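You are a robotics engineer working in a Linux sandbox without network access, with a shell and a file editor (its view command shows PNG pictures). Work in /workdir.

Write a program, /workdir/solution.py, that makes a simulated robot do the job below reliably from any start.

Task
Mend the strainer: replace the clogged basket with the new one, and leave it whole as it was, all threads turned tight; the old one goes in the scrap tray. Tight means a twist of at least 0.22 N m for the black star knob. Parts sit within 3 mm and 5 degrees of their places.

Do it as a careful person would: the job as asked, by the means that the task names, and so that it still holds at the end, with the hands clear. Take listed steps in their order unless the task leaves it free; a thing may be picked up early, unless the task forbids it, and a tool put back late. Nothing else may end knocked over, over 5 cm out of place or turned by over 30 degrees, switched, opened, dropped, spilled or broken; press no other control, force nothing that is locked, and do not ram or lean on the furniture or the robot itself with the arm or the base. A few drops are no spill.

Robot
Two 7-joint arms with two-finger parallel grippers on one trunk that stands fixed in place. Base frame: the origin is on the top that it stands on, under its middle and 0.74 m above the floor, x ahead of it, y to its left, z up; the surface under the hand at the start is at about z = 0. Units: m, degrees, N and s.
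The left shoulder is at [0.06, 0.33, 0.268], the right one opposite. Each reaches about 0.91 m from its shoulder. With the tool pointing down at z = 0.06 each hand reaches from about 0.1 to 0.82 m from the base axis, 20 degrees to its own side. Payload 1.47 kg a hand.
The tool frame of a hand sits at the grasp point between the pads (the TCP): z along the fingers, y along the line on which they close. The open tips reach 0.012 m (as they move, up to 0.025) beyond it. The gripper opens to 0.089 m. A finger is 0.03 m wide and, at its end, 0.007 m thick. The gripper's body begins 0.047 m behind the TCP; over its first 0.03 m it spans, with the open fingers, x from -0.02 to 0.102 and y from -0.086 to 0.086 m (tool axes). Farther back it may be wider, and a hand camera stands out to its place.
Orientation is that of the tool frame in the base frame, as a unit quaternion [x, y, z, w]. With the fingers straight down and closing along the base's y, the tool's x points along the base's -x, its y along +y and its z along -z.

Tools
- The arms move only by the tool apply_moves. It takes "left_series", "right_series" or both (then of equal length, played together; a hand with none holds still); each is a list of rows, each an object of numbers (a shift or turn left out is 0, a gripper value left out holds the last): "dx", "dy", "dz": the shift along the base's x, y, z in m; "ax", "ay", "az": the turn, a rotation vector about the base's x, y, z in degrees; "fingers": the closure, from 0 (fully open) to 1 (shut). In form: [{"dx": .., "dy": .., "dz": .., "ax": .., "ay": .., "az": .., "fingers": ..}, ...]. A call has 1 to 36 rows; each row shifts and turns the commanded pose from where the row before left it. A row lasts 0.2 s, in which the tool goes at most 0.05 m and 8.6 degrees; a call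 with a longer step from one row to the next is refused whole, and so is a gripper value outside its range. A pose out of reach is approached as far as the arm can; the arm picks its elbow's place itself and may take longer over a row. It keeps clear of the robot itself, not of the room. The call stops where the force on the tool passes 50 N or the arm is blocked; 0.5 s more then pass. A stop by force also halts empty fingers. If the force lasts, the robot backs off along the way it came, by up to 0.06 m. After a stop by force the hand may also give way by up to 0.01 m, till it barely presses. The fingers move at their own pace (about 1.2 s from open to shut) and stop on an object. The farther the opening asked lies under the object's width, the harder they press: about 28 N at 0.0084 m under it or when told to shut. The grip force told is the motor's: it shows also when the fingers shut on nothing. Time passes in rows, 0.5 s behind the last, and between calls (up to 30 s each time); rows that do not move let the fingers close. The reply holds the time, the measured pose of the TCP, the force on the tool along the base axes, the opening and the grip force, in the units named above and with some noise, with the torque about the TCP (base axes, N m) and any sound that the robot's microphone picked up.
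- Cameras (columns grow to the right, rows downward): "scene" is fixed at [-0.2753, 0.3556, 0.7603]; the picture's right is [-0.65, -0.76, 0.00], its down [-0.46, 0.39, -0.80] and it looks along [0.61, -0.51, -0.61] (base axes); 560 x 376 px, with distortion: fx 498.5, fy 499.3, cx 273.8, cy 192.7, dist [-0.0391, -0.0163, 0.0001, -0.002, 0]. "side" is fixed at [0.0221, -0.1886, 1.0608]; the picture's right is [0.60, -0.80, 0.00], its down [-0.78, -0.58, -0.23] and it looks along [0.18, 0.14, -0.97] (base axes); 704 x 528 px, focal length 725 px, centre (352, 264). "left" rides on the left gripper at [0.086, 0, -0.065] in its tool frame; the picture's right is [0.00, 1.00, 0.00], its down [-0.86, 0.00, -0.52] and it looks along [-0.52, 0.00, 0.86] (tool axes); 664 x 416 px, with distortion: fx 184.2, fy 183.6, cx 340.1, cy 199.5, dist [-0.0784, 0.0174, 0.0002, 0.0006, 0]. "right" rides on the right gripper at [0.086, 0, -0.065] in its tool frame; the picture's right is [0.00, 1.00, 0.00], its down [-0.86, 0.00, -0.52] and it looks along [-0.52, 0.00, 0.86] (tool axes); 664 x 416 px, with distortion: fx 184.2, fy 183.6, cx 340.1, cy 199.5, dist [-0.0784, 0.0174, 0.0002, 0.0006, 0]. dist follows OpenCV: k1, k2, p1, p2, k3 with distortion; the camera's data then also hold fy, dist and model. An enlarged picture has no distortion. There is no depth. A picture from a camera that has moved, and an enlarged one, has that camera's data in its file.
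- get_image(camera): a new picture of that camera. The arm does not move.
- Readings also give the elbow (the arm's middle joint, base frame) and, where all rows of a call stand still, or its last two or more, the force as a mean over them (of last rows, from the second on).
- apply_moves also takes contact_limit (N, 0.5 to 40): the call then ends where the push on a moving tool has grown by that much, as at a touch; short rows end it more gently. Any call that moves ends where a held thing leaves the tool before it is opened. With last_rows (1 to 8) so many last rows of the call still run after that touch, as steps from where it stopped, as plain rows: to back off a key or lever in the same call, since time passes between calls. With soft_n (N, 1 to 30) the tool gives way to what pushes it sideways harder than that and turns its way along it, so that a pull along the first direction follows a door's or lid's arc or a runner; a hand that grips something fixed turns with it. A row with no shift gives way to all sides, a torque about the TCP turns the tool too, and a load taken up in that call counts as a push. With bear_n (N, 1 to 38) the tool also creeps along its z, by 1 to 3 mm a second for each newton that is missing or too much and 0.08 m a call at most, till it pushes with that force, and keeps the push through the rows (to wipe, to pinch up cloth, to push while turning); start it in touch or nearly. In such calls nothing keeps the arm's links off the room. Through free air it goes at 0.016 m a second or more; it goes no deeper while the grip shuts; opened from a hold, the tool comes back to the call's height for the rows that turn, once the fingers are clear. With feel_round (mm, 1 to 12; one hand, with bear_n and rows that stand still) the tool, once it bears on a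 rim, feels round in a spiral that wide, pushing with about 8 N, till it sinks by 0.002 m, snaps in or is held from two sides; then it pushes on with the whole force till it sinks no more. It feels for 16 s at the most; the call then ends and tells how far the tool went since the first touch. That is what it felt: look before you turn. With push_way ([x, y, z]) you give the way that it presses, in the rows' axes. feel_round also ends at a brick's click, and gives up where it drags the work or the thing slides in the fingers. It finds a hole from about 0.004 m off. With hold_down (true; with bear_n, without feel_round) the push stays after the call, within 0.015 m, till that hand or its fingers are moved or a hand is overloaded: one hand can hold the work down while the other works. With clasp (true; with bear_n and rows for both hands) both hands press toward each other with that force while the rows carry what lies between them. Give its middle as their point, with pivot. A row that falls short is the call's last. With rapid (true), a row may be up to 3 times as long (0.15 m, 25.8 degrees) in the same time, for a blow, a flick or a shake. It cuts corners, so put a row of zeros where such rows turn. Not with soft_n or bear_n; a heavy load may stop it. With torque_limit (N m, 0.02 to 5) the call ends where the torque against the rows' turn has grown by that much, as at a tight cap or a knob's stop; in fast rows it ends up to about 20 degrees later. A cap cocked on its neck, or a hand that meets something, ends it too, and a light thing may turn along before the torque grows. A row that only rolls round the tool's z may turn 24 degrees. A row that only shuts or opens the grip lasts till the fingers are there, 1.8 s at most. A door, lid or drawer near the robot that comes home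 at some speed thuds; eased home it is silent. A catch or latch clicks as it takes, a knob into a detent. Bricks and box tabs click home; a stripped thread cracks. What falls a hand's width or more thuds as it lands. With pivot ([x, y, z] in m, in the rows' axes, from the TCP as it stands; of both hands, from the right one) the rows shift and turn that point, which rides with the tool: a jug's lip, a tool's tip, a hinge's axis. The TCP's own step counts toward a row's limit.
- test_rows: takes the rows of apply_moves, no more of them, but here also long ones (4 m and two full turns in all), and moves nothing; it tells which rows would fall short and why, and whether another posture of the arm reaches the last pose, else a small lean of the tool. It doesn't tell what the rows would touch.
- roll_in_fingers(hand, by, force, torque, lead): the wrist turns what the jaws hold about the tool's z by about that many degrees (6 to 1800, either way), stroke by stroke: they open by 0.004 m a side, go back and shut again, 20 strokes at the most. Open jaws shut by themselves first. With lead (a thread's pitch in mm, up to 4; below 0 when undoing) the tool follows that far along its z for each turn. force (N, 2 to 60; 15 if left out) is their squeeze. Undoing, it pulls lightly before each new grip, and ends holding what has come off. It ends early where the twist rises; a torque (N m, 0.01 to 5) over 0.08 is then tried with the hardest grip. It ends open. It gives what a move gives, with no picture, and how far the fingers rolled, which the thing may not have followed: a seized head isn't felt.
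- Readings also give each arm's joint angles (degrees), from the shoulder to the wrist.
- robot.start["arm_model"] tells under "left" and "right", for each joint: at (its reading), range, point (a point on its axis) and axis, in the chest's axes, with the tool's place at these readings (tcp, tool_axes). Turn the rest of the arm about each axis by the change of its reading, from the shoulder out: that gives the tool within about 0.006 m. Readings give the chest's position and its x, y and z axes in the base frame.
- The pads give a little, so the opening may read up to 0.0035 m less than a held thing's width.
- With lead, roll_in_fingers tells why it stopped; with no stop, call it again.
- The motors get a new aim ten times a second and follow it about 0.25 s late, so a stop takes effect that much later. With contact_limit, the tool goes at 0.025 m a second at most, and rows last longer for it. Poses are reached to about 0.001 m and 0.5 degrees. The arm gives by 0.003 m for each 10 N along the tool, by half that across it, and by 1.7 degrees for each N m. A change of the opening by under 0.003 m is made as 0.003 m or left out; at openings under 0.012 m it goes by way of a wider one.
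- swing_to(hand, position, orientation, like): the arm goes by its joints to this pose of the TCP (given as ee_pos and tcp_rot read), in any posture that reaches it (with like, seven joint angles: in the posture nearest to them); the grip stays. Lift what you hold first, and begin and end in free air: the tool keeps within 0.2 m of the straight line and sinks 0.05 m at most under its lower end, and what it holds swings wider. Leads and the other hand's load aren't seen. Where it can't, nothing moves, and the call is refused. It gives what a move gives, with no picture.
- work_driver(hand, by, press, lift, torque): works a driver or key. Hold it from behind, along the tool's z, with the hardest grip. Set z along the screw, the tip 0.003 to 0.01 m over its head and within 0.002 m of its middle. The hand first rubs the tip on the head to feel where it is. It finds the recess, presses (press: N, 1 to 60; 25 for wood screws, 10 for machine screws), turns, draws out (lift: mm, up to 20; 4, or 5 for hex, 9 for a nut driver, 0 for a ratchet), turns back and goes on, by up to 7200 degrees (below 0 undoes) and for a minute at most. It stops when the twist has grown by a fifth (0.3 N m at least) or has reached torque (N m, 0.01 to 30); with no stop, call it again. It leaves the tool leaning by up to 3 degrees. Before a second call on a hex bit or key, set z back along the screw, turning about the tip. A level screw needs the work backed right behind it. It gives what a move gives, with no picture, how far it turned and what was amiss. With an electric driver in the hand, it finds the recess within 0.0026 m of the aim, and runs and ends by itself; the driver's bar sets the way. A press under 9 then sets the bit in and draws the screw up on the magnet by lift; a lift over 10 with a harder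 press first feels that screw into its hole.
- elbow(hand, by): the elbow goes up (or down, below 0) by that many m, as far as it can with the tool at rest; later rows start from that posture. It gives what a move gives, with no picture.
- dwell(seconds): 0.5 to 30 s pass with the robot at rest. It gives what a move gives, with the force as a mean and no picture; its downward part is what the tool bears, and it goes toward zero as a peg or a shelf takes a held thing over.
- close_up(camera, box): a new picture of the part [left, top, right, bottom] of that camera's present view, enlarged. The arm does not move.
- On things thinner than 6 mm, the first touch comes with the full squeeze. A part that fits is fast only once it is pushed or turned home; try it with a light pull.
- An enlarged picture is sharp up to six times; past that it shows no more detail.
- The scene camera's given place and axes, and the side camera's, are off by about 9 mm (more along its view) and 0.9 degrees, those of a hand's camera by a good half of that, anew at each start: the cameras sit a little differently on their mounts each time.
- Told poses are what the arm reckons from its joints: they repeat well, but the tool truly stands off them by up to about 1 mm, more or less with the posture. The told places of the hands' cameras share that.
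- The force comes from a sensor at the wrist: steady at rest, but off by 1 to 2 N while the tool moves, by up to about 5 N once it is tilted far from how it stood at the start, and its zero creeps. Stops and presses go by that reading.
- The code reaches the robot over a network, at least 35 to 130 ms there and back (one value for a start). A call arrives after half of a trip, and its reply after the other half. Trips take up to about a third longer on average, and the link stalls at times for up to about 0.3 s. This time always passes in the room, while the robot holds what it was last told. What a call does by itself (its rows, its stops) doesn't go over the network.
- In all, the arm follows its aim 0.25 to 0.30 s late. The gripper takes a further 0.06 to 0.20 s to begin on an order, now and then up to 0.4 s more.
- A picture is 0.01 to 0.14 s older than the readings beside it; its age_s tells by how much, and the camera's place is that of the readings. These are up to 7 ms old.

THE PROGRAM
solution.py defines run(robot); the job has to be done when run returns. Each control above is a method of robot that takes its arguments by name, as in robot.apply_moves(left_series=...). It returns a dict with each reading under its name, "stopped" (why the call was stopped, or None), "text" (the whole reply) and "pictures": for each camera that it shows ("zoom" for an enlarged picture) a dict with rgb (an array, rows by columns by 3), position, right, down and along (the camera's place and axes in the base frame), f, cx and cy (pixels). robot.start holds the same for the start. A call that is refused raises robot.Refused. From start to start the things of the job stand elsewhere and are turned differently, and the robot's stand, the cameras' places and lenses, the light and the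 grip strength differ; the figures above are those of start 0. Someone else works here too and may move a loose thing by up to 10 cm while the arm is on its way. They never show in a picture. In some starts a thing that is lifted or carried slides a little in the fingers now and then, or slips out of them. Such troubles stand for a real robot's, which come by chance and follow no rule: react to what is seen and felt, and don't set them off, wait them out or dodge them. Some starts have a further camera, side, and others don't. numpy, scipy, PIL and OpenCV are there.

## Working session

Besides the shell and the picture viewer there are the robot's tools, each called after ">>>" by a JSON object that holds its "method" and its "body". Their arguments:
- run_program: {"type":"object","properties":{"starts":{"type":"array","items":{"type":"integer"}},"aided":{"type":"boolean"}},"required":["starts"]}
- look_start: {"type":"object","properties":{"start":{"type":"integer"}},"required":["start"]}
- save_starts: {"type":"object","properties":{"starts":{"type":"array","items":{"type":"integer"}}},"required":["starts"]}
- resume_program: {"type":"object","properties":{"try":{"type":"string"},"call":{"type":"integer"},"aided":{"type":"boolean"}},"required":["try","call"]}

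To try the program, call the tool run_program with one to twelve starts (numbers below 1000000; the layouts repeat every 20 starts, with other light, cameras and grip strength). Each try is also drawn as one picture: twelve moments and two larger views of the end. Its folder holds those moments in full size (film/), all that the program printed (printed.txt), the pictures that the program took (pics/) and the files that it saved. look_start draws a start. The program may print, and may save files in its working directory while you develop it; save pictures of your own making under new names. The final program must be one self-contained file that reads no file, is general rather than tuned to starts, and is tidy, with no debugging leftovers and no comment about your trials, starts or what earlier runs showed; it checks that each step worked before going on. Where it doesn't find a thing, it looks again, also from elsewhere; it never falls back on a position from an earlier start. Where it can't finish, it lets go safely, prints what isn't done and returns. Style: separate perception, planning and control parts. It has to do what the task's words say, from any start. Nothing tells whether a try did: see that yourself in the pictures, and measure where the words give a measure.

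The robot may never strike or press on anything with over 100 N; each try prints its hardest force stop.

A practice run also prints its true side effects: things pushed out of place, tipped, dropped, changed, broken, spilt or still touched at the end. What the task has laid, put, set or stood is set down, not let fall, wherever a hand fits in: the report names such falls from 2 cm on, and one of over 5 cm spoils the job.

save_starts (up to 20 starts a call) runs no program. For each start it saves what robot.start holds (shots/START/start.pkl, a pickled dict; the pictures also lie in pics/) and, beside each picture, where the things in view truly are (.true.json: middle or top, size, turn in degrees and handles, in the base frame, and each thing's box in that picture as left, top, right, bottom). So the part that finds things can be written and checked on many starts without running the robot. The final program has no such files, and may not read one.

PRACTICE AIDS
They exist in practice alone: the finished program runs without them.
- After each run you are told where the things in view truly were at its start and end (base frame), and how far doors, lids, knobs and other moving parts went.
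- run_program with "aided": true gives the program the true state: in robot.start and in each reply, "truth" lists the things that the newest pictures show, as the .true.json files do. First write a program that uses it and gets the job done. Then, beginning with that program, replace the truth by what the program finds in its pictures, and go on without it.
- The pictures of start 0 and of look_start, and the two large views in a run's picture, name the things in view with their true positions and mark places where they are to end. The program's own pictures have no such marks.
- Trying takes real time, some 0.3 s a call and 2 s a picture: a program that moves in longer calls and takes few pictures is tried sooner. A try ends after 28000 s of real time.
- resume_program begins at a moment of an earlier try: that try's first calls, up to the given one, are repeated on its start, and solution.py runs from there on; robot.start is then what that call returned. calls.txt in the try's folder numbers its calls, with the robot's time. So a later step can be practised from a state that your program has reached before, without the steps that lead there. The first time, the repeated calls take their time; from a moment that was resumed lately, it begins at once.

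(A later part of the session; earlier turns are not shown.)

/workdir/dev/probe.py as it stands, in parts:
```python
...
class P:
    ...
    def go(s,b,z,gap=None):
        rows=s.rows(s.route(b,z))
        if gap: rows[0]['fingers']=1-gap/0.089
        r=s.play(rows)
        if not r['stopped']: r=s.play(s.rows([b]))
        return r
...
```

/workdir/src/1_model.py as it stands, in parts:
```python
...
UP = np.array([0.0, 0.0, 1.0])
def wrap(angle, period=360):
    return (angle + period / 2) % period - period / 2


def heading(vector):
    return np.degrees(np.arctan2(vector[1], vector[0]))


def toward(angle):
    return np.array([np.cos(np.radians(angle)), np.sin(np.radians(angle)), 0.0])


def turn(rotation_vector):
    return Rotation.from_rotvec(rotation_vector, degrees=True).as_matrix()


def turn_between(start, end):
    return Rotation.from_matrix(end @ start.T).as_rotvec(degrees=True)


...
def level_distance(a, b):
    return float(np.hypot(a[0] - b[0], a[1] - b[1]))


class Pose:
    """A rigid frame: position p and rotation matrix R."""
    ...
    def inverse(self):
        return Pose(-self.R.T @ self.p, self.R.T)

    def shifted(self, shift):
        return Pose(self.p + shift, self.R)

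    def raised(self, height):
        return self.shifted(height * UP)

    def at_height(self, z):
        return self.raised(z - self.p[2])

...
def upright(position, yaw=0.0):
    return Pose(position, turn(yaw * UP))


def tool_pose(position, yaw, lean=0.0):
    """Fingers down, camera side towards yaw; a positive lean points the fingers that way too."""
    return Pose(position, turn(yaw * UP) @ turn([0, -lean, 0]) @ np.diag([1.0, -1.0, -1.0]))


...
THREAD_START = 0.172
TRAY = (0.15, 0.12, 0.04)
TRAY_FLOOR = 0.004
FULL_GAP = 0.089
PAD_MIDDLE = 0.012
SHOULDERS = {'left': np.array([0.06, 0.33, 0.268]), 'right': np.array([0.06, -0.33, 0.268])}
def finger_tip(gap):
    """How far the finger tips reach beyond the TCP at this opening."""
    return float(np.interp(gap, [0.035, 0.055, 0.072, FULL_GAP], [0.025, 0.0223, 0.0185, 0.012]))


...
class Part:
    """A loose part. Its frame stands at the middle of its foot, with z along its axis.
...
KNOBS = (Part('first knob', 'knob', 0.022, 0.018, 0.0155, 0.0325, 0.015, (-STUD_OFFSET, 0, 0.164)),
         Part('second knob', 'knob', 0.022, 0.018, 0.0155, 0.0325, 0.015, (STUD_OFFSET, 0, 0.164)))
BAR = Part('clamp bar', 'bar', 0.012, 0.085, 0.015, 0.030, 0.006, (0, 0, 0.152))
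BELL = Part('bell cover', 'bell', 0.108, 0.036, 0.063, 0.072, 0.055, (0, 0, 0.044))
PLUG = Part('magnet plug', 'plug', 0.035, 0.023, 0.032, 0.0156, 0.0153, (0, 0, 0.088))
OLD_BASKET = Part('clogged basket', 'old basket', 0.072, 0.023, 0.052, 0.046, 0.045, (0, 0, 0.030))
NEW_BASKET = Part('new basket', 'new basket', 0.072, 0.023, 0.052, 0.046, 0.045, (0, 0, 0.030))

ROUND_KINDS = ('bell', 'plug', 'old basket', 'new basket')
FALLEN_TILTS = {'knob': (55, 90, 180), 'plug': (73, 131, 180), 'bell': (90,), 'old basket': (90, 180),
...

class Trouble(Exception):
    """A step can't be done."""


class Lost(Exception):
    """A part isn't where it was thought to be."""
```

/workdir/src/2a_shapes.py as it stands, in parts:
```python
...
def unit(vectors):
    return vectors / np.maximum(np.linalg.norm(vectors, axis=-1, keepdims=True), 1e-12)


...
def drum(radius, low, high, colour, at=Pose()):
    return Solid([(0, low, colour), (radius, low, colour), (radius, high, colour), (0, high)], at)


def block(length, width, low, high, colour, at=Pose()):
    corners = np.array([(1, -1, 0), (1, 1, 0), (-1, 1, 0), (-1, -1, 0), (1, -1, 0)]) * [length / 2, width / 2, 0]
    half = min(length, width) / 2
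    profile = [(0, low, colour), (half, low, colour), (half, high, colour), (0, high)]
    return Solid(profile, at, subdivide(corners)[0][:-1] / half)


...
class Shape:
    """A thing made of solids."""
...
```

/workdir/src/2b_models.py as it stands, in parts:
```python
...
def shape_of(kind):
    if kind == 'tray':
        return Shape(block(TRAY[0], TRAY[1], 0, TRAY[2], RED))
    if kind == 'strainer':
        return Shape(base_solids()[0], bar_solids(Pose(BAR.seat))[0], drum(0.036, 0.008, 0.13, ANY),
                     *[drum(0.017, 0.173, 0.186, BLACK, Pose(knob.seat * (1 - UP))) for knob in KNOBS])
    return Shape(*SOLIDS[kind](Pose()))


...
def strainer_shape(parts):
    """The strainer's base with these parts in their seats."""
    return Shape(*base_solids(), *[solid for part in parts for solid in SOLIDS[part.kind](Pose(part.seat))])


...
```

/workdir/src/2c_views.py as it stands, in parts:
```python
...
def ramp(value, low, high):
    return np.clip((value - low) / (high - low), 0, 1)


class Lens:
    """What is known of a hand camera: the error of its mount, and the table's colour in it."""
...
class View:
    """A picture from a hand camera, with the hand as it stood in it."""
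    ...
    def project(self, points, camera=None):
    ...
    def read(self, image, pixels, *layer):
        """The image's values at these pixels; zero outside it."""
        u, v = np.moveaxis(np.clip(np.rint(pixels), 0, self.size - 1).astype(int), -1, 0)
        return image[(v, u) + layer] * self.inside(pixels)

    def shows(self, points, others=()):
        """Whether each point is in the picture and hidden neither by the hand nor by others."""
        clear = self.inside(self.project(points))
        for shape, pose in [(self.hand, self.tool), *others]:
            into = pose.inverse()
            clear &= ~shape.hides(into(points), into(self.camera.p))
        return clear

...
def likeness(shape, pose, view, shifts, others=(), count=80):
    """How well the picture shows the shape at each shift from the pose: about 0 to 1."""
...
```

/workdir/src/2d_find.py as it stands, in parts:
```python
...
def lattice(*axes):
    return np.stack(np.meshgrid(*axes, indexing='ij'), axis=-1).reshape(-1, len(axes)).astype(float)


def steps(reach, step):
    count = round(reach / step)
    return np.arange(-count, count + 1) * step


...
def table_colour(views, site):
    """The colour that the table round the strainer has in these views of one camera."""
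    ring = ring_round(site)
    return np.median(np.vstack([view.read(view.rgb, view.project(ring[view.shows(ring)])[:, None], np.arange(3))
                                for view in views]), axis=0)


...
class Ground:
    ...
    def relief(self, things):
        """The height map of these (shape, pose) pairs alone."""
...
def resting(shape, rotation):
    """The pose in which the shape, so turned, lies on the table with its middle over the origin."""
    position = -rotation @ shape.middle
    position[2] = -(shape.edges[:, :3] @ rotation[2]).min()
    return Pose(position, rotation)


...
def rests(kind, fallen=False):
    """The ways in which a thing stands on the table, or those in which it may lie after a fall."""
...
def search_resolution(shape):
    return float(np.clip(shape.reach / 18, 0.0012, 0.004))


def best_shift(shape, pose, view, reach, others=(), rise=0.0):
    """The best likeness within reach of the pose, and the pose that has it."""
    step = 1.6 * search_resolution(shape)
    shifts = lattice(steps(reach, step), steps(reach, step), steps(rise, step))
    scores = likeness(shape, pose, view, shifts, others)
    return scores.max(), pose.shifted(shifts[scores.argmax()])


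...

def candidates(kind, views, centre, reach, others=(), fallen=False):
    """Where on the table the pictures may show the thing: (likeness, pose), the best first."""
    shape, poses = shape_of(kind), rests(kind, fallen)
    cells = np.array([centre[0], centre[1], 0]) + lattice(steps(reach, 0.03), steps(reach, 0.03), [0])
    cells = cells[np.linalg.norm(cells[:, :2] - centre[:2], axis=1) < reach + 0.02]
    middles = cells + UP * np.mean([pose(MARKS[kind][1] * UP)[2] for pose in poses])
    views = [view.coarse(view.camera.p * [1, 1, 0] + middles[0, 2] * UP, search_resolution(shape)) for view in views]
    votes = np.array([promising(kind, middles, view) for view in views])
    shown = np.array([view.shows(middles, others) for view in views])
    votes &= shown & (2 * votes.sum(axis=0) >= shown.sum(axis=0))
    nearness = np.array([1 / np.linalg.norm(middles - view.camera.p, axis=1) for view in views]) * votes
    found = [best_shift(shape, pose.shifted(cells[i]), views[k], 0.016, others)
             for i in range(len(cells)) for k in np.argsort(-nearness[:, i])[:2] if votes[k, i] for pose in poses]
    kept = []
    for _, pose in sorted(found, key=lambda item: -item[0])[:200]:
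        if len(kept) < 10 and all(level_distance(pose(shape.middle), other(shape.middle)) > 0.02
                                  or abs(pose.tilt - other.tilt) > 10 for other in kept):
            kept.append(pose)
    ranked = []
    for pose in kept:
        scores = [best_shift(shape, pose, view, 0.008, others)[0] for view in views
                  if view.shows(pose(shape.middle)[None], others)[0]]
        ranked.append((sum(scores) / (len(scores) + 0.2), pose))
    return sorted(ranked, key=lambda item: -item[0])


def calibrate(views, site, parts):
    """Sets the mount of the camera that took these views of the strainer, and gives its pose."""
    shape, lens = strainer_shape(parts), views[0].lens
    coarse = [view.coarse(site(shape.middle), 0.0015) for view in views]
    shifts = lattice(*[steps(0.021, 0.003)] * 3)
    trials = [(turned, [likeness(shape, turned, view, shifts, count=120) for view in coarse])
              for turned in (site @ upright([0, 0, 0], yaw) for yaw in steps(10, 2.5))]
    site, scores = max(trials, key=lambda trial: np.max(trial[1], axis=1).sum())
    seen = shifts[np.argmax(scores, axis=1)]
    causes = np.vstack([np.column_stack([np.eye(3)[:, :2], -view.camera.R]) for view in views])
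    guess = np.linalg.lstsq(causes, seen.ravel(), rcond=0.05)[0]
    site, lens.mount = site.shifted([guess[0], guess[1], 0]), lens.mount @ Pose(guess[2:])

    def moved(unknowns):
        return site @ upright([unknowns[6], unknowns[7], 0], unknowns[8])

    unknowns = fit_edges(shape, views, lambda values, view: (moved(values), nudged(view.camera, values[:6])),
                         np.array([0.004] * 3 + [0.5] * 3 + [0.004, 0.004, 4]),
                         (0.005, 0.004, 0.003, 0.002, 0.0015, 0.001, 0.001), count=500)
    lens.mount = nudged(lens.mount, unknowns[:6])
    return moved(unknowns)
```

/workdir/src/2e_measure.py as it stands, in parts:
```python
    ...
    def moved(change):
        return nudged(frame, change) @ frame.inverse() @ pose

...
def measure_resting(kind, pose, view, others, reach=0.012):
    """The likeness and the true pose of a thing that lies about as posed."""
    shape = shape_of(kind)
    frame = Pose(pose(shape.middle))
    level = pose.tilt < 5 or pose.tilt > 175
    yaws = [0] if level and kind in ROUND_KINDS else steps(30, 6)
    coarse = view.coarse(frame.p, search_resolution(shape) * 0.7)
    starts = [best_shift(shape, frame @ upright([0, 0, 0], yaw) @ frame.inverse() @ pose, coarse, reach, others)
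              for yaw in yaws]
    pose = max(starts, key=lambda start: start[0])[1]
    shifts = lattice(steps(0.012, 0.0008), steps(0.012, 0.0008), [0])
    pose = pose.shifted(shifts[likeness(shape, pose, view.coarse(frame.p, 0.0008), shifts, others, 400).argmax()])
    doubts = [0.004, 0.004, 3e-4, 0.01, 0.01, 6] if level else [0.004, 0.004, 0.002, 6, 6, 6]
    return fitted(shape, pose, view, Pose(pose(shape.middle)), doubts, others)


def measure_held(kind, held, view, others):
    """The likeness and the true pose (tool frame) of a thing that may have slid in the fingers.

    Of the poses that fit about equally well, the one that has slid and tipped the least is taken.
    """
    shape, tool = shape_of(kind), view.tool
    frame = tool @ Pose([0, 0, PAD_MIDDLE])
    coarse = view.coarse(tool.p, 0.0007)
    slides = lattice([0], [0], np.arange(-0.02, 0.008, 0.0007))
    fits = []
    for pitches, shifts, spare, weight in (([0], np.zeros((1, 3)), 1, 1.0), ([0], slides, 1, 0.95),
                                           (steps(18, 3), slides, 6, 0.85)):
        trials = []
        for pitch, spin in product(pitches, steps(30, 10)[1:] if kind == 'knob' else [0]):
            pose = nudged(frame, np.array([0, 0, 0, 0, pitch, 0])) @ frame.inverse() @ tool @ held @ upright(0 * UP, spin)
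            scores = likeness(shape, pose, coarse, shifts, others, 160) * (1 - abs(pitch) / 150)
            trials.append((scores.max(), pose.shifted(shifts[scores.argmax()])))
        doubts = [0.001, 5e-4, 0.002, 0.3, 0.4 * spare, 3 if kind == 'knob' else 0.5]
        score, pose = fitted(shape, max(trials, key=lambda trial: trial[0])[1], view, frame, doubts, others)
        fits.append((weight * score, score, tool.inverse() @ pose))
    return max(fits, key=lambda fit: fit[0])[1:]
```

```bash
cd /workdir; python3 - <<'E'
s=open('src/1_model.py').read()
s=s.replace("TRAY = (0.15, 0.12, 0.04)\n","TRAY_SIZE = (0.15, 0.12, 0.04)\n")
s=s.replace("0.052, 0.046, 0.045,","0.052, 0.046, 0.036,")
s=s.replace("""(0, 0, 0.030))

ROUND""","""(0, 0, 0.030))
TRAY = Part('scrap tray', 'tray', TRAY_SIZE[2], 0.096, 0, 0, 0, ())

ROUND""")
s=s[:s.index('class Trouble')]+'''class Trouble(Exception):
    """The job can't go on."""


class Setback(Exception):
    """A step didn't work and may be tried again."""


class Lost(Setback):
    """A part isn't where it was thought to be."""

    def __init__(self, part):
        super().__init__(f'the {part.name} was not where it should be')
        self.part = part
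'''
open('src/1_model.py','w').write(s)

s=open('src/2b_models.py').read()
s=s.replace("""        return Shape(block(TRAY[0], TRAY[1], 0, TRAY[2], RED))
""","""        return Shape(block(*TRAY_SIZE[:2], 0, TRAY_SIZE[2], RED))
    if kind == 'tray walls':
        length, width, height = TRAY_SIZE
        return Shape(*[block(0.006, span, 0, height, RED, upright((across / 2 - 0.003) * toward(angle), angle))
                       for angle, (across, span) in zip(range(0, 360, 90), [(length, width), (width, length)] * 2)])
""")
open('src/2b_models.py','w').write(s)

s=open('src/2d_find.py').read()
s=s.replace('''    return np.median(np.vstack([view.read(view.rgb, view.project(ring[view.shows(ring)])[:, None], np.arange(3))
                                for view in views]), axis=0)
''','''    samples = np.vstack([view.read(view.rgb, view.project(ring[view.shows(ring)])[:, None], np.arange(3))
                         for view in views])
    return np.median(samples, axis=0) if len(samples) else None
''')
s=s.replace('''def candidates(kind, views, centre, reach, others=(), fallen=False):
    """Where on the table the pictures may show the thing: (likeness, pose), the best first."""''','''def distinct(shape, found, count):
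    """The best few of these (likeness, pose) pairs that differ from one another."""
    kept = []
    for _, pose in sorted(found, key=lambda item: -item[0])[:200]:
        if len(kept) < count and all(level_distance(pose(shape.middle), other(shape.middle)) > 0.02
                                     or abs(pose.tilt - other.tilt) > 10 for other in kept):
            kept.append(pose)
    return kept


def candidates(kind, views, centre, reach, others=(), fallen=False):
    """Where on the table the pictures may show the thing: (likeness, pose), the best first."""''')
old=s[s.index("    kept = []\n    for _, pose in sorted(found, key=lambda item: -item[0])[:200]:\n        if len(kept) < 10"):s.index("        scores = [best_shift(shape, pose, view, 0.008")]
s=s.replace(old,"    ranked = []\n    for pose in distinct(shape, found, 10):\n")
s=s.replace("""    shape, poses = shape_of(kind), rests(kind, fallen)
    cells =""","""    shape, poses = shape_of(kind), rests(kind, fallen)
    if not poses:
        return []
    cells =""")
s=s.replace('''    """Sets the mount of the camera that took these views of the strainer, and gives its pose."""''','''    """Sets the mount of the camera that took these views; gives the strainer's likeness and pose."""''')
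s=s.replace("""    return moved(unknowns)
""","""    site = moved(unknowns)
    return np.mean([likeness(shape, site, view, np.zeros((1, 3)), count=200) for view in views]), site
""")
open('src/2d_find.py','w').write(s)

s=open('src/2e_measure.py').read()
s=s.replace("""    shifts = lattice(steps(0.012, 0.0008), steps(0.012, 0.0008), [0])
""","""    shifts = lattice(steps(reach, 0.0008), steps(reach, 0.0008), [0])
""")
s=s.replace('''def measure_held(''','''def identify(kind, point, view, others):
    """The likeness and the pose of a thing that stands or lies on the table near the point."""
    shape = shape_of(kind)
    coarse = view.coarse(point, search_resolution(shape) * 0.7)
    found = [best_shift(shape, pose.shifted(point * (1 - UP)), coarse, 0.02, others)
             for pose in rests(kind) + rests(kind, fallen=True)]
    return max((measure_resting(kind, pose, view, others, 0.005) for pose in distinct(shape, found, 4)),
               key=lambda fit: fit[0])


def measure_held(''')
s+='''

class Scene:
    """What is known of the workplace: the strainer's site, the parts' poses and the ground."""

    def __init__(self, site):
        self.site = site
        self.ground = None
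        self.poses = {}
        self.set_site(site)

    def set_site(self, site):
        self.site = site
        self.poses.update({part: self.seat(part) for part in (OLD_BASKET, PLUG, BELL, BAR, *KNOBS)})

    def seat(self, part):
        return self.site @ Pose(part.seat)

    def on_strainer(self, part):
        x, y, z = self.site.inverse()(self.poses[part].p)
        return abs(x) < 0.1 and abs(y) < 0.06 and z > 0.025 and self.poses[part].tilt < 20

    def mounted(self):
        return tuple(part for part in self.poses if self.on_strainer(part))

    def things(self, *but, strainer=True):
        """(shape, pose) pairs of all that is known, but for these parts."""
        parts = [part for part in self.poses if part not in but and (strainer or not self.on_strainer(part))]
        return [(strainer_shape(()), self.site)] * strainer + [
            (shape_of('tray walls' if part is TRAY else part.kind), self.poses[part]) for part in parts]

    def taken(self, part, point):
        """Whether another part is known to be at this point."""
        return any(other is not part and other is not TRAY
                   and np.linalg.norm(pose(other.height / 2 * UP) - point) < 0.025 for other, pose in self.poses.items())
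'''
open('src/2e_measure.py','w').write(s)
E
cat > src/3_planning.py <<'E'


# ----------------------------------------------------------------------------------------------
# Planning: grips, places and routes. Choices are lists of (cost, tool pose), the cheapest first.
# ----------------------------------------------------------------------------------------------

FLANGE, WRIST_OFFSET, UPPER_ARM, FOREARM = 0.247, 0.076, 0.298, 0.351
TWIST_RANGE = 160
LEAN_RANGE = (-30, 60)
LEANS = (0, -15, 15, -30, 30, 45)
ALL_YAWS = np.arange(0, 360, 15)
HEADROOM = 0.025
LOOKOUT_HEIGHT = 0.30
IMPOSSIBLE = 100
REGRIP_COST = 2.5


def cheapest_first(choices):
    return sorted((choice for choice in choices if choice[0] < IMPOSSIBLE), key=lambda choice: choice[0])


def least_cost(choices):
    return choices[0][0] if choices else IMPOSSIBLE


@cache
def hand_points(gap):
    """Points on the outside of the hand (tool frame); the first eight are the finger tips."""
    tip, both = finger_tip(gap), np.array([-1, 1])
    return np.vstack([lattice(0.012 * both, [*gap / 2 * both, *(gap / 2 + 0.008) * both], [tip]),
                      lattice(0.018 * both, (gap / 2 + 0.035) * both, [tip - 0.035]),
                      lattice(0.02 * both, steps(0.084, 0.021), [-0.047]),
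                      lattice([0.05, 0.075, 0.1], 0.02 * both, [-0.047]),
                      lattice([0.1], 0.02 * both, [-0.09]),
                      *[0.045 * CIRCLE[::4] - back * UP for back in (0.09, 0.14, 0.19, 0.24)]])


def loaded_points(part, held):
    edges = shape_of(part.kind).edges[:, :3]
    outline = np.unique(np.round(edges / 0.012), axis=0, return_index=True)[1]
    return np.vstack([hand_points(part.grip_width + 0.025), held(edges[outline[::1 + len(outline) // 60]])])


def arm_points(shoulder, positions, rotation):
    """For each TCP position, points under the arm's links, and how far the wrist is from the shoulder."""
    axis = rotation[:, 2]
    flange = positions - FLANGE * axis - shoulder
    wrist = flange - WRIST_OFFSET * unit(flange - (flange @ axis)[:, None] * axis)
    stretch = np.linalg.norm(wrist, axis=1, keepdims=True)
    along = np.clip((UPPER_ARM ** 2 - FOREARM ** 2 + stretch ** 2) / (2 * stretch), -UPPER_ARM, UPPER_ARM)
    way = unit(wrist)
    elbow = along * way + np.sqrt(UPPER_ARM ** 2 - along ** 2) * unit(UP - way[:, 2:] * way)
    links = [0.7 * elbow] + [elbow + share * (wrist - elbow) for share in np.linspace(0, 1, 8)]
    return np.stack(links, axis=1) + shoulder - 0.06 * UP, stretch[:, 0]


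@cache
def robot_body(side):
    """The trunk, this arm's pedestal and the other arm at rest."""
    return [(Shape(drum(0.03, 0, 0.6, ANY)), Pose())] + [
        (Shape(drum(*((0.06, 0, 0.33) if name == side else (0.11, 0, 1.0)), ANY)), Pose(shoulder * (1 - UP)))
        for name, shoulder in SHOULDERS.items()]


def home_pose(side):
    return tool_pose(SHOULDERS[side] * [1, 0.9, 0] + [0.27, 0, 0.42], 0)


def standing(pose):
    return pose.tilt < 20


def grip_width(part, pose):
    return part.grip_width if standing(pose) else 2 * part.radius


def open_gap(part, pose):
    return min(grip_width(part, pose) + 0.025, FULL_GAP)


def grip_pose(part, pose, yaw, lean=0):
    """The tool pose that has the part between the pads, with the tips clear of what it rests on."""
    rotation = tool_pose(0 * UP, yaw, lean).R
    height, depth = (part.grip, PAD_MIDDLE) if standing(pose) else (part.waist, PAD_MIDDLE / 2)
    tool = Pose(pose(height * UP) - depth * rotation[:, 2], rotation)
    floor = pose(shape_of(part.kind).edges[:, :3])[:, 2].min()
    return tool.raised(max(0, floor + 0.002 - tool(hand_points(grip_width(part, pose))[:8])[:, 2].min()))


def upright_lean(held):
    """The lean of the tool at which the held part is upright."""
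    return np.degrees(np.arctan2(held.axis[0], -held.axis[2]))


def squared_in_hand(part, pose, tool):
    """The part's pose in the tool frame once the fingers have shut on it and centred it."""
    held, height = tool.inverse() @ pose, part.grip if standing(pose) else part.waist
    return Pose(held(height * UP) * [1, 0, 1], tool_pose(0 * UP, 0, upright_lean(held)).R.T) @ Pose(-height * UP)


def seat_yaws(part, site):
    """The tool's yaws over the strainer: along the bar, or with the hand between the studs."""
    return site.yaw + (np.array([0, 180]) if part is BAR else np.arange(45, 360, 90))


def grip_yaws(part, pose):
    if 20 <= pose.tilt <= 160:
        return heading(pose.axis) + np.array([0, 180])
    return ALL_YAWS if part.kind in ROUND_KINDS else pose.yaw + np.arange(0, 360, 180 if part is BAR else 60)


class Planner:
    """Weighs the poses and routes of one arm among the obstacles."""
    MARGINS = {0.005: 3.0, 0.02: 1.0, 0.04: 0.3}

    def __init__(self, ground, things, side):
        self.ground, self.side, self.shoulder = ground, side, SHOULDERS[side]
        self.top = np.maximum(ground.height, ground.relief(things))
        solid = np.maximum(self.top, ground.relief(robot_body(side)))
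        self.maps = [(self.grown(solid, margin), weight) for margin, weight in self.MARGINS.items()]

    def grown(self, heights, margin):
        size = 2 * round(margin / self.ground.CELL) + 1
        return cv2.dilate(heights, cv2.getStructuringElement(cv2.MORPH_ELLIPSE, (size, size)))

    def azimuth(self, position):
        return heading((position - self.shoulder).T)

    def costs(self, positions, rotation, points):
        """For each TCP position, the cost of crowding the obstacles and of nearing the arm's limits."""
        links, stretch = arm_points(self.shoulder, positions, rotation)
        body = np.concatenate([positions[:, None] + points @ rotation.T, links], axis=1)
        cells = self.ground.cells(body)
        crowding = sum(weight * np.sqrt(ramp(heights[cells] - body[..., 2], 0.001, 0.02).sum(axis=1))
                       for heights, weight in self.maps)
        twist = np.abs(wrap(heading(rotation[:, 0]) - self.azimuth(positions)))
        return (crowding + 2 * ramp(stretch, 0.59, 0.645) ** 2 + 8 * ramp(stretch, 0.22, 0.1) + twist / 500
                + IMPOSSIBLE * ((stretch > 0.642) | (twist > TWIST_RANGE)))

    def cost(self, tool, points):
        return self.costs(tool.p[None], tool.R, points)[0]

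    def grips(self, part, pose, yaws, leans):
        """The grips on a part; those with which a fallen one can be set upright come cheaper."""
        choices = []
        for yaw, lean in product(yaws, leans):
            tool = grip_pose(part, pose, yaw, lean)
            wanted = upright_lean(tool.inverse() @ pose)
            shortfall = abs(wanted - np.clip(wanted, *LEAN_RANGE))
            choices.append((self.cost(tool, hand_points(open_gap(part, pose))) + abs(lean) / 40 + shortfall / 10, tool))
        return cheapest_first(choices)

    def placings(self, part, held, places, costs, yaws):
        """The tool poses that set the held part down at the places, as nearly upright as can be."""
        lean, points, choices = np.clip(upright_lean(held), *LEAN_RANGE), loaded_points(part, held), []
        for yaw in yaws:
            rotation = tool_pose(0 * UP, yaw, lean).R
            positions = places + resting(shape_of(part.kind), rotation @ held.R).p - rotation @ held.p
            total = costs + self.costs(positions, rotation, points)
            choices += [(total[i], Pose(positions[i], rotation)) for i in np.argsort(total)[:1]]
        return cheapest_first(choices)

    def room(self, places):
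        """How far the bare table reaches round each place."""
        return ndimage.distance_transform_edt(self.top < 0.01)[self.ground.cells(places)] * self.ground.CELL

    def lookouts(self, point, twist):
        """Tool poses from which the camera looks down on the point, as nearly as the arm gets there."""
        offsets = lattice(steps(0.36, 0.04), steps(0.36, 0.04), [0])
        positions = np.array([point[0], point[1], LOOKOUT_HEIGHT]) + offsets
        choices = []
        for extra in (0, -30, 30):
            rotation = tool_pose(0 * UP, self.azimuth(point) + twist + extra).R
            total = self.costs(positions, rotation, hand_points(FULL_GAP)) + 25 * np.linalg.norm(offsets, axis=1)
            choices += [(total[i] + abs(extra) / 60, Pose(positions[i], rotation)) for i in np.argsort(total)[:40:8]]
        return cheapest_first(choices)

    def strokes(self, knob, pose):
        """The spans of yaw through which the hand can turn a knob: (cost, lowest yaw, span)."""
        azimuth = self.azimuth(pose.p)
        yaws = azimuth + wrap(pose.yaw - azimuth, 60) + steps(180, 10)
        costs = np.array([self.cost(grip_pose(knob, pose, yaw), hand_points(open_gap(knob, pose)))
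                          + IMPOSSIBLE * (abs(yaw - azimuth) > TWIST_RANGE) for yaw in yaws])
        return cheapest_first((costs[i:i + 1 + span // 10].max() + (240 - span) / 80, yaws[i], span)
                              for span in (240, 180, 120) for i in range(0, len(yaws) - span // 10, 6))

    def routes(self, start, end, points):
        """Ways to a clear height over the end, each of them a lift and a flight that keeps low."""
        first, last = (np.array([self.azimuth(tool.p), level_distance(tool.p, self.shoulder),
                                 wrap(tool.yaw - self.azimuth(tool.p)), tool.lean]) for tool in (start, end))
        count = 2 + int(level_distance(start.p, end.p) / 0.02 + np.abs(last - first)[2:].max() / 8)
        even = np.linspace(0, 1, count)
        early, late = np.clip(2 * even, 0, 1), np.clip(2 * even - 1, 0, 1)
        heights, choices = self.grown(self.top, 0.025), []
        for travel, turning, penalty in ((even, even, 0), (late, early, 0.5), (early, late, 0.5)):
            values = first + (last - first) * np.column_stack([travel, travel, turning, turning])
            poses = [tool_pose(self.shoulder * (1 - UP) + radius * toward(azimuth), azimuth + twist, lean)
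                     for azimuth, radius, twist, lean in values]
            needs = np.array([(heights[self.ground.cells(body)] - body[:, 2]).max() + HEADROOM
                              for body in (pose(points) for pose in poses)])
            needs = np.maximum(needs, start.p[2] + even * min(end.p[2] - start.p[2], 0))
            needs[-1] = max(needs[-1], end.p[2])
            apart = np.abs(np.subtract.outer(np.arange(count), np.arange(count)))
            levels = (needs - 0.03 * np.maximum(apart - 1, 0)).max(axis=1)
            flight = [pose.at_height(level) for pose, level in zip(poses, levels)]
            cost = penalty + 10 * levels.mean() + max(self.cost(pose, points) % IMPOSSIBLE for pose in flight)
            choices.append((cost, [[start.at_height(levels[0])], flight]))
        return [legs for _, legs in cheapest_first(choices)]


class Goal:
    """Where a part is to be set down, by which hands, and how far the tool may lean for it."""
    sides, max_lean, yaws = tuple(SHOULDERS), 180, ALL_YAWS

    def __init__(self, scene, part):
        self.scene, self.part = scene, part

    def obstacles(self):
        return self.scene.things(self.part)

    def placings(self, side, held):
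        if side not in self.sides or abs(upright_lean(held)) > self.max_lean:
            return []
        planner = Planner(self.scene.ground, self.obstacles(), side)
        return planner.placings(self.part, held, *self.places(planner), self.yaws)

    def prospects(self):
        """The cost of setting the part down, for each hand and lean that it may be taken with."""
        return {(side, lean): abs(lean) / 40 + least_cost(self.placings(
            side, grip_pose(self.part, Pose(), 0, lean).inverse())) for side in SHOULDERS for lean in LEANS}


class SeatGoal(Goal):
    def __init__(self, scene, part, side):
        super().__init__(scene, part)
        self.sides, self.max_lean, self.yaws = (side,), 3 if part in KNOBS else 12, seat_yaws(part, scene.site)
        self.place = scene.seat(part).p
        if part in KNOBS:
            self.place[2] = THREAD_START

    def obstacles(self):
        return self.scene.things(self.part, strainer=False)

    def places(self, planner):
        return self.place[None], np.zeros(1)

    def reached(self):
        pose = self.scene.poses[self.part]
        return np.linalg.norm(pose.p - self.place) < 0.0025 and pose.tilt < 4


class TrayGoal(Goal):
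    max_lean = max(LEANS) + 5

    def places(self, planner):
        offsets = lattice(steps(0.03, 0.015), steps(0.02, 0.01), [TRAY_FLOOR])
        return self.scene.poses[TRAY](offsets), 20 * np.linalg.norm(offsets, axis=1)

    def obstacles(self):
        return self.scene.things(self.part, TRAY)

    def reached(self):
        middle = (self.scene.poses[TRAY].inverse() @ self.scene.poses[self.part])(self.part.height / 2 * UP)
        return np.all(np.abs(middle) < np.array(TRAY_SIZE) / 2 + [-0.015, -0.015, 0.03])


class TableGoal(Goal):
    """A free place near the strainer, from which these hands can take the part again."""

    def __init__(self, scene, part, takers):
        super().__init__(scene, part)
        self.takers = takers

    def places(self, planner):
        places = self.scene.site(lattice(steps(0.36, 0.02), steps(0.36, 0.02), [0]))
        room = planner.room(places) - min(self.part.radius, 0.06)
        tray = np.abs(self.scene.poses[TRAY].inverse()(places))
        costs = (6 * np.linalg.norm(places - self.scene.seat(self.part).p * (1 - UP), axis=1)
                 + 6 * ramp(room, 0.06, 0) ** 2 + IMPOSSIBLE * np.all(tray < np.array(TRAY_SIZE) / 2, axis=1))
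        for side in self.takers:
            reach = np.linalg.norm((places - SHOULDERS[side])[:, :2], axis=1)
            costs += 3 * ramp(reach, 0.58, 0.70) + 3 * ramp(reach, 0.32, 0.22)
        best = np.argsort(costs)[:300]
        return places[best], costs[best]

    def prospects(self):
        return dict.fromkeys(product(SHOULDERS, LEANS), 0)

    def reached(self):
        return not self.scene.on_strainer(self.part)


def choose_grips(scene, part, goal, sides, busy_side):
    """The hand to take the part with, and its grips, with a view to where the part has to go."""
    pose, mounted = scene.poses[part], scene.on_strainer(part)
    prospects = goal.prospects()
    by_regrip = min(prospects.values()) + REGRIP_COST
    yaws, leans = (seat_yaws(part, scene.site), [0]) if mounted else (grip_yaws(part, pose), LEANS)
    choices = {}
    for side in sides:
        planner = Planner(scene.ground, scene.things(part, strainer=not mounted), side)
        choices[side] = cheapest_first(
            (cost + (side != busy_side) + min(prospects[side, round(tool.lean)], by_regrip) * standing(pose), tool)
            for cost, tool in planner.grips(part, pose, yaws, leans))
    side = min(sides, key=lambda name: least_cost(choices[name]))
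    return side, choices[side]


def choose_main_side(scene):
    """The hand that works on the strainer."""
    def cost(side):
        planner = Planner(scene.ground, scene.things(strainer=False), side)
        total = sum(least_cost(planner.strokes(knob, scene.seat(knob))) for knob in KNOBS)
        total += least_cost(planner.grips(OLD_BASKET, scene.seat(OLD_BASKET), seat_yaws(OLD_BASKET, scene.site), [0]))
        for part in {NEW_BASKET, TRAY} & set(scene.poses):
            planner = Planner(scene.ground, scene.things(part), side)
            total += min(least_cost(planner.grips(NEW_BASKET, scene.poses[part], ALL_YAWS, [0])), REGRIP_COST)
        return total

    return min(SHOULDERS, key=cost)
E
cat > src/4_control.py <<'E'


# ----------------------------------------------------------------------------------------------
# Control: one arm with its gripper and camera
# ----------------------------------------------------------------------------------------------

MAX_ROWS = 36
FREE_STEP, CARRY_STEP, FEEL_STEP = 0.04, 0.025, 0.004
TURN_STEP, ROLL_STEP = 8.2, 24
STILL = {}


def rows_along(poses, step, turn_step=TURN_STEP):
    """Rows that lead through the poses at an even pace."""
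    changes = np.array([np.r_[b.p - a.p, turn_between(a.R, b.R)] for a, b in zip(poses, poses[1:])])
    spans = np.maximum(np.linalg.norm(changes[:, :3], axis=1) / step, np.linalg.norm(changes[:, 3:], axis=1) / turn_step)
    ends = np.cumsum(spans + 1e-9)
    rows, before = [], poses[0]
    for mark in np.linspace(0, ends[-1], int(ends[-1]) + 2)[1:]:
        i = min(np.searchsorted(ends, mark), len(ends) - 1)
        change = changes[i] * (1 - (ends[i] - mark) / (spans[i] + 1e-9))
        pose = Pose(poses[i].p + change[:3], turn(change[3:]) @ poses[i].R)
        values = np.r_[pose.p - before.p, turn_between(before.R, pose.R)]
        rows.append(dict(zip(('dx', 'dy', 'dz', 'ax', 'ay', 'az'), values.tolist())))
        before = pose
    return rows


def roll_rows(angle, rise=0.0):
    count = max(1, int(np.ceil(abs(angle) / ROLL_STEP)))
    return [{'az': angle / count, 'dz': rise / count}] * count


def fingers_row(gap):
    return {'fingers': float(np.clip(1 - gap / FULL_GAP, 0, 1))}


class Arm:
    def __init__(self, robot, side):
        self.robot, self.side, self.reply = robot, side, robot.start
        self.lens, self.calibrated = Lens(), False
        self.first_view = self.as_view(robot.start['pictures'][side])
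        self.load = self.held = None

    def reading(self, name):
        return np.array(self.reply[f'{self.side}_{name}'], float)

    @property
    def tool(self):
        return Pose(self.reading('ee_pos'), Rotation.from_quat(self.reading('tcp_rot')).as_matrix())

    @property
    def gap(self):
        return float(self.reading('finger_gap'))

    def as_view(self, picture):
        return View(picture, self.lens, self.tool, self.gap)

    def view(self):
        self.reply = self.robot.get_image(camera=self.side)
        return self.as_view(self.reply['pictures'][self.side])

    def zoom(self, points, margin):
        """An enlarged picture of the points with a margin (m) round them."""
        sample = self.first_view
        pixels = sample.project(points, self.tool @ sample.tool.inverse() @ sample.camera)
        low, high = np.clip(pixels.min(axis=0), 0, sample.size), np.clip(pixels.max(axis=0), 0, sample.size)
        pad = margin * sample.focal[0] / np.linalg.norm(points.mean(axis=0) - self.tool(0.08 * toward(0) - 0.06 * UP))
        half = sample.size / 2 * np.clip(((high - low + 2 * pad) / sample.size).max(), 1 / 6, 1)
        middle = np.clip((low + high) / 2, half, sample.size - half)
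        box = np.rint(np.r_[middle - half, middle + half]).astype(int).tolist()
        return self.as_view(self.robot.close_up(camera=self.side, box=box)['pictures']['zoom'])

    def play(self, rows, **limits):
        """Runs the rows, and tells whether one of the limits given ended them."""
        for first in range(0, len(rows), MAX_ROWS):
            self.reply = self.robot.apply_moves(**{f'{self.side}_series': rows[first:first + MAX_ROWS]}, **limits)
            stop = self.reply['stopped'] or ''
            if self.load and ('left the tool' in stop or self.gap < 0.005):
                raise Lost(self.load)
            if limits and stop:
                return True
            if stop or 'out of reach' in self.reply['text']:
                raise Setback(stop or 'a pose was out of reach')
        return False

    def reaches(self, poses):
        """Whether the arm could go through these poses."""
        rows = next(rows for rows in (rows_along([self.tool, *poses], 0.03 * k, 12 * k) for k in range(1, 20))
                    if len(rows) <= MAX_ROWS)
        try:
            return 'would fall short' not in self.robot.test_rows(**{f'{self.side}_series': rows})['text']
        except self.robot.Refused:
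            return False

    def follow(self, legs, gap=None):
        """Goes through each list of poses in turn; the fingers take up the gap after the first."""
        rows, start = [], self.tool
        for leg in legs:
            rows += rows_along([start, *leg], CARRY_STEP if self.load else FREE_STEP)
            rows.append(STILL if gap is None else fingers_row(gap))
            start = leg[-1]
        self.play(rows)
        for _ in range(2):
            tool = self.tool
            if np.linalg.norm(start.p - tool.p) > 4e-4 or np.linalg.norm(turn_between(tool.R, start.R)) > 0.3:
                self.play(rows_along([tool, start], CARRY_STEP))

    def feel_to(self, pose, force):
        """Goes slowly to the pose, and tells whether a touch ended the move."""
        return self.play(rows_along([self.tool, pose], FEEL_STEP), contact_limit=force)

    def set_gap(self, gap):
        self.play([fingers_row(gap)])

    def release(self, gap):
        self.load = self.held = None
        self.set_gap(gap)

    def swing(self, pose, joints):
        try:
            self.reply = self.robot.swing_to(hand=self.side, position=pose.p.tolist(), like=joints,
                                             orientation=Rotation.from_matrix(pose.R).as_quat().tolist())
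        except self.robot.Refused as refusal:
            raise Setback(f'the {self.side} arm could not swing: {refusal}') from refusal

    def swing_home(self):
        self.swing(home_pose(self.side), [0, -20, 0, 120, 0, 80, 0])

    def swing_to_rest(self):
        """Stands the arm upright over its shoulder, out of the other's way."""
        self.swing(tool_pose(SHOULDERS[self.side] + [0.111, 0, 0.897], 0, 155), [0, -10, 0, 35, 0, 0, 0])
E
grep -h -A3 "test_rows" runs/00*/calls.txt | head -5; grep -rh "would fall short\|every row" runs/00*/printed.txt runs/01*/printed.txt | cut -c1-300 | sort | uniq -c | sort -rn | head -5
```

```text
      1 ok left 0.2s {'stopped': None, 'every row is in reach': ''} every row is in reach
      1 far left 0.8s {'stopped': None, 'left hand would fall short': 'row 2, 3 (row 2: the arm is stretched; short by 0.132 m and 0.0 degrees; no clear posture reaches the last pose from here; it does with the tool turned by [-15.0, -26.0, 0.0] degrees about the base axes)'} left hand would fall short: row
      1 K- left 0.3s {'stopped': None, 'every row is in reach': ''} every row is in reach
      1 K+ left 0.3s {'stopped': None, 'every row is in reach': ''} every row is in reach
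      1 B90 right 0.9s {'stopped': None, 'right hand would fall short': "row 3 (row 3: the arm would meet the robot's body; short by 0.075 m and 0.0 degrees; no clear posture reaches the last pose from here; it does with the tool turned by [0.0, -15.0, 0.0] degrees about the base axes)"} right hand would fa
```

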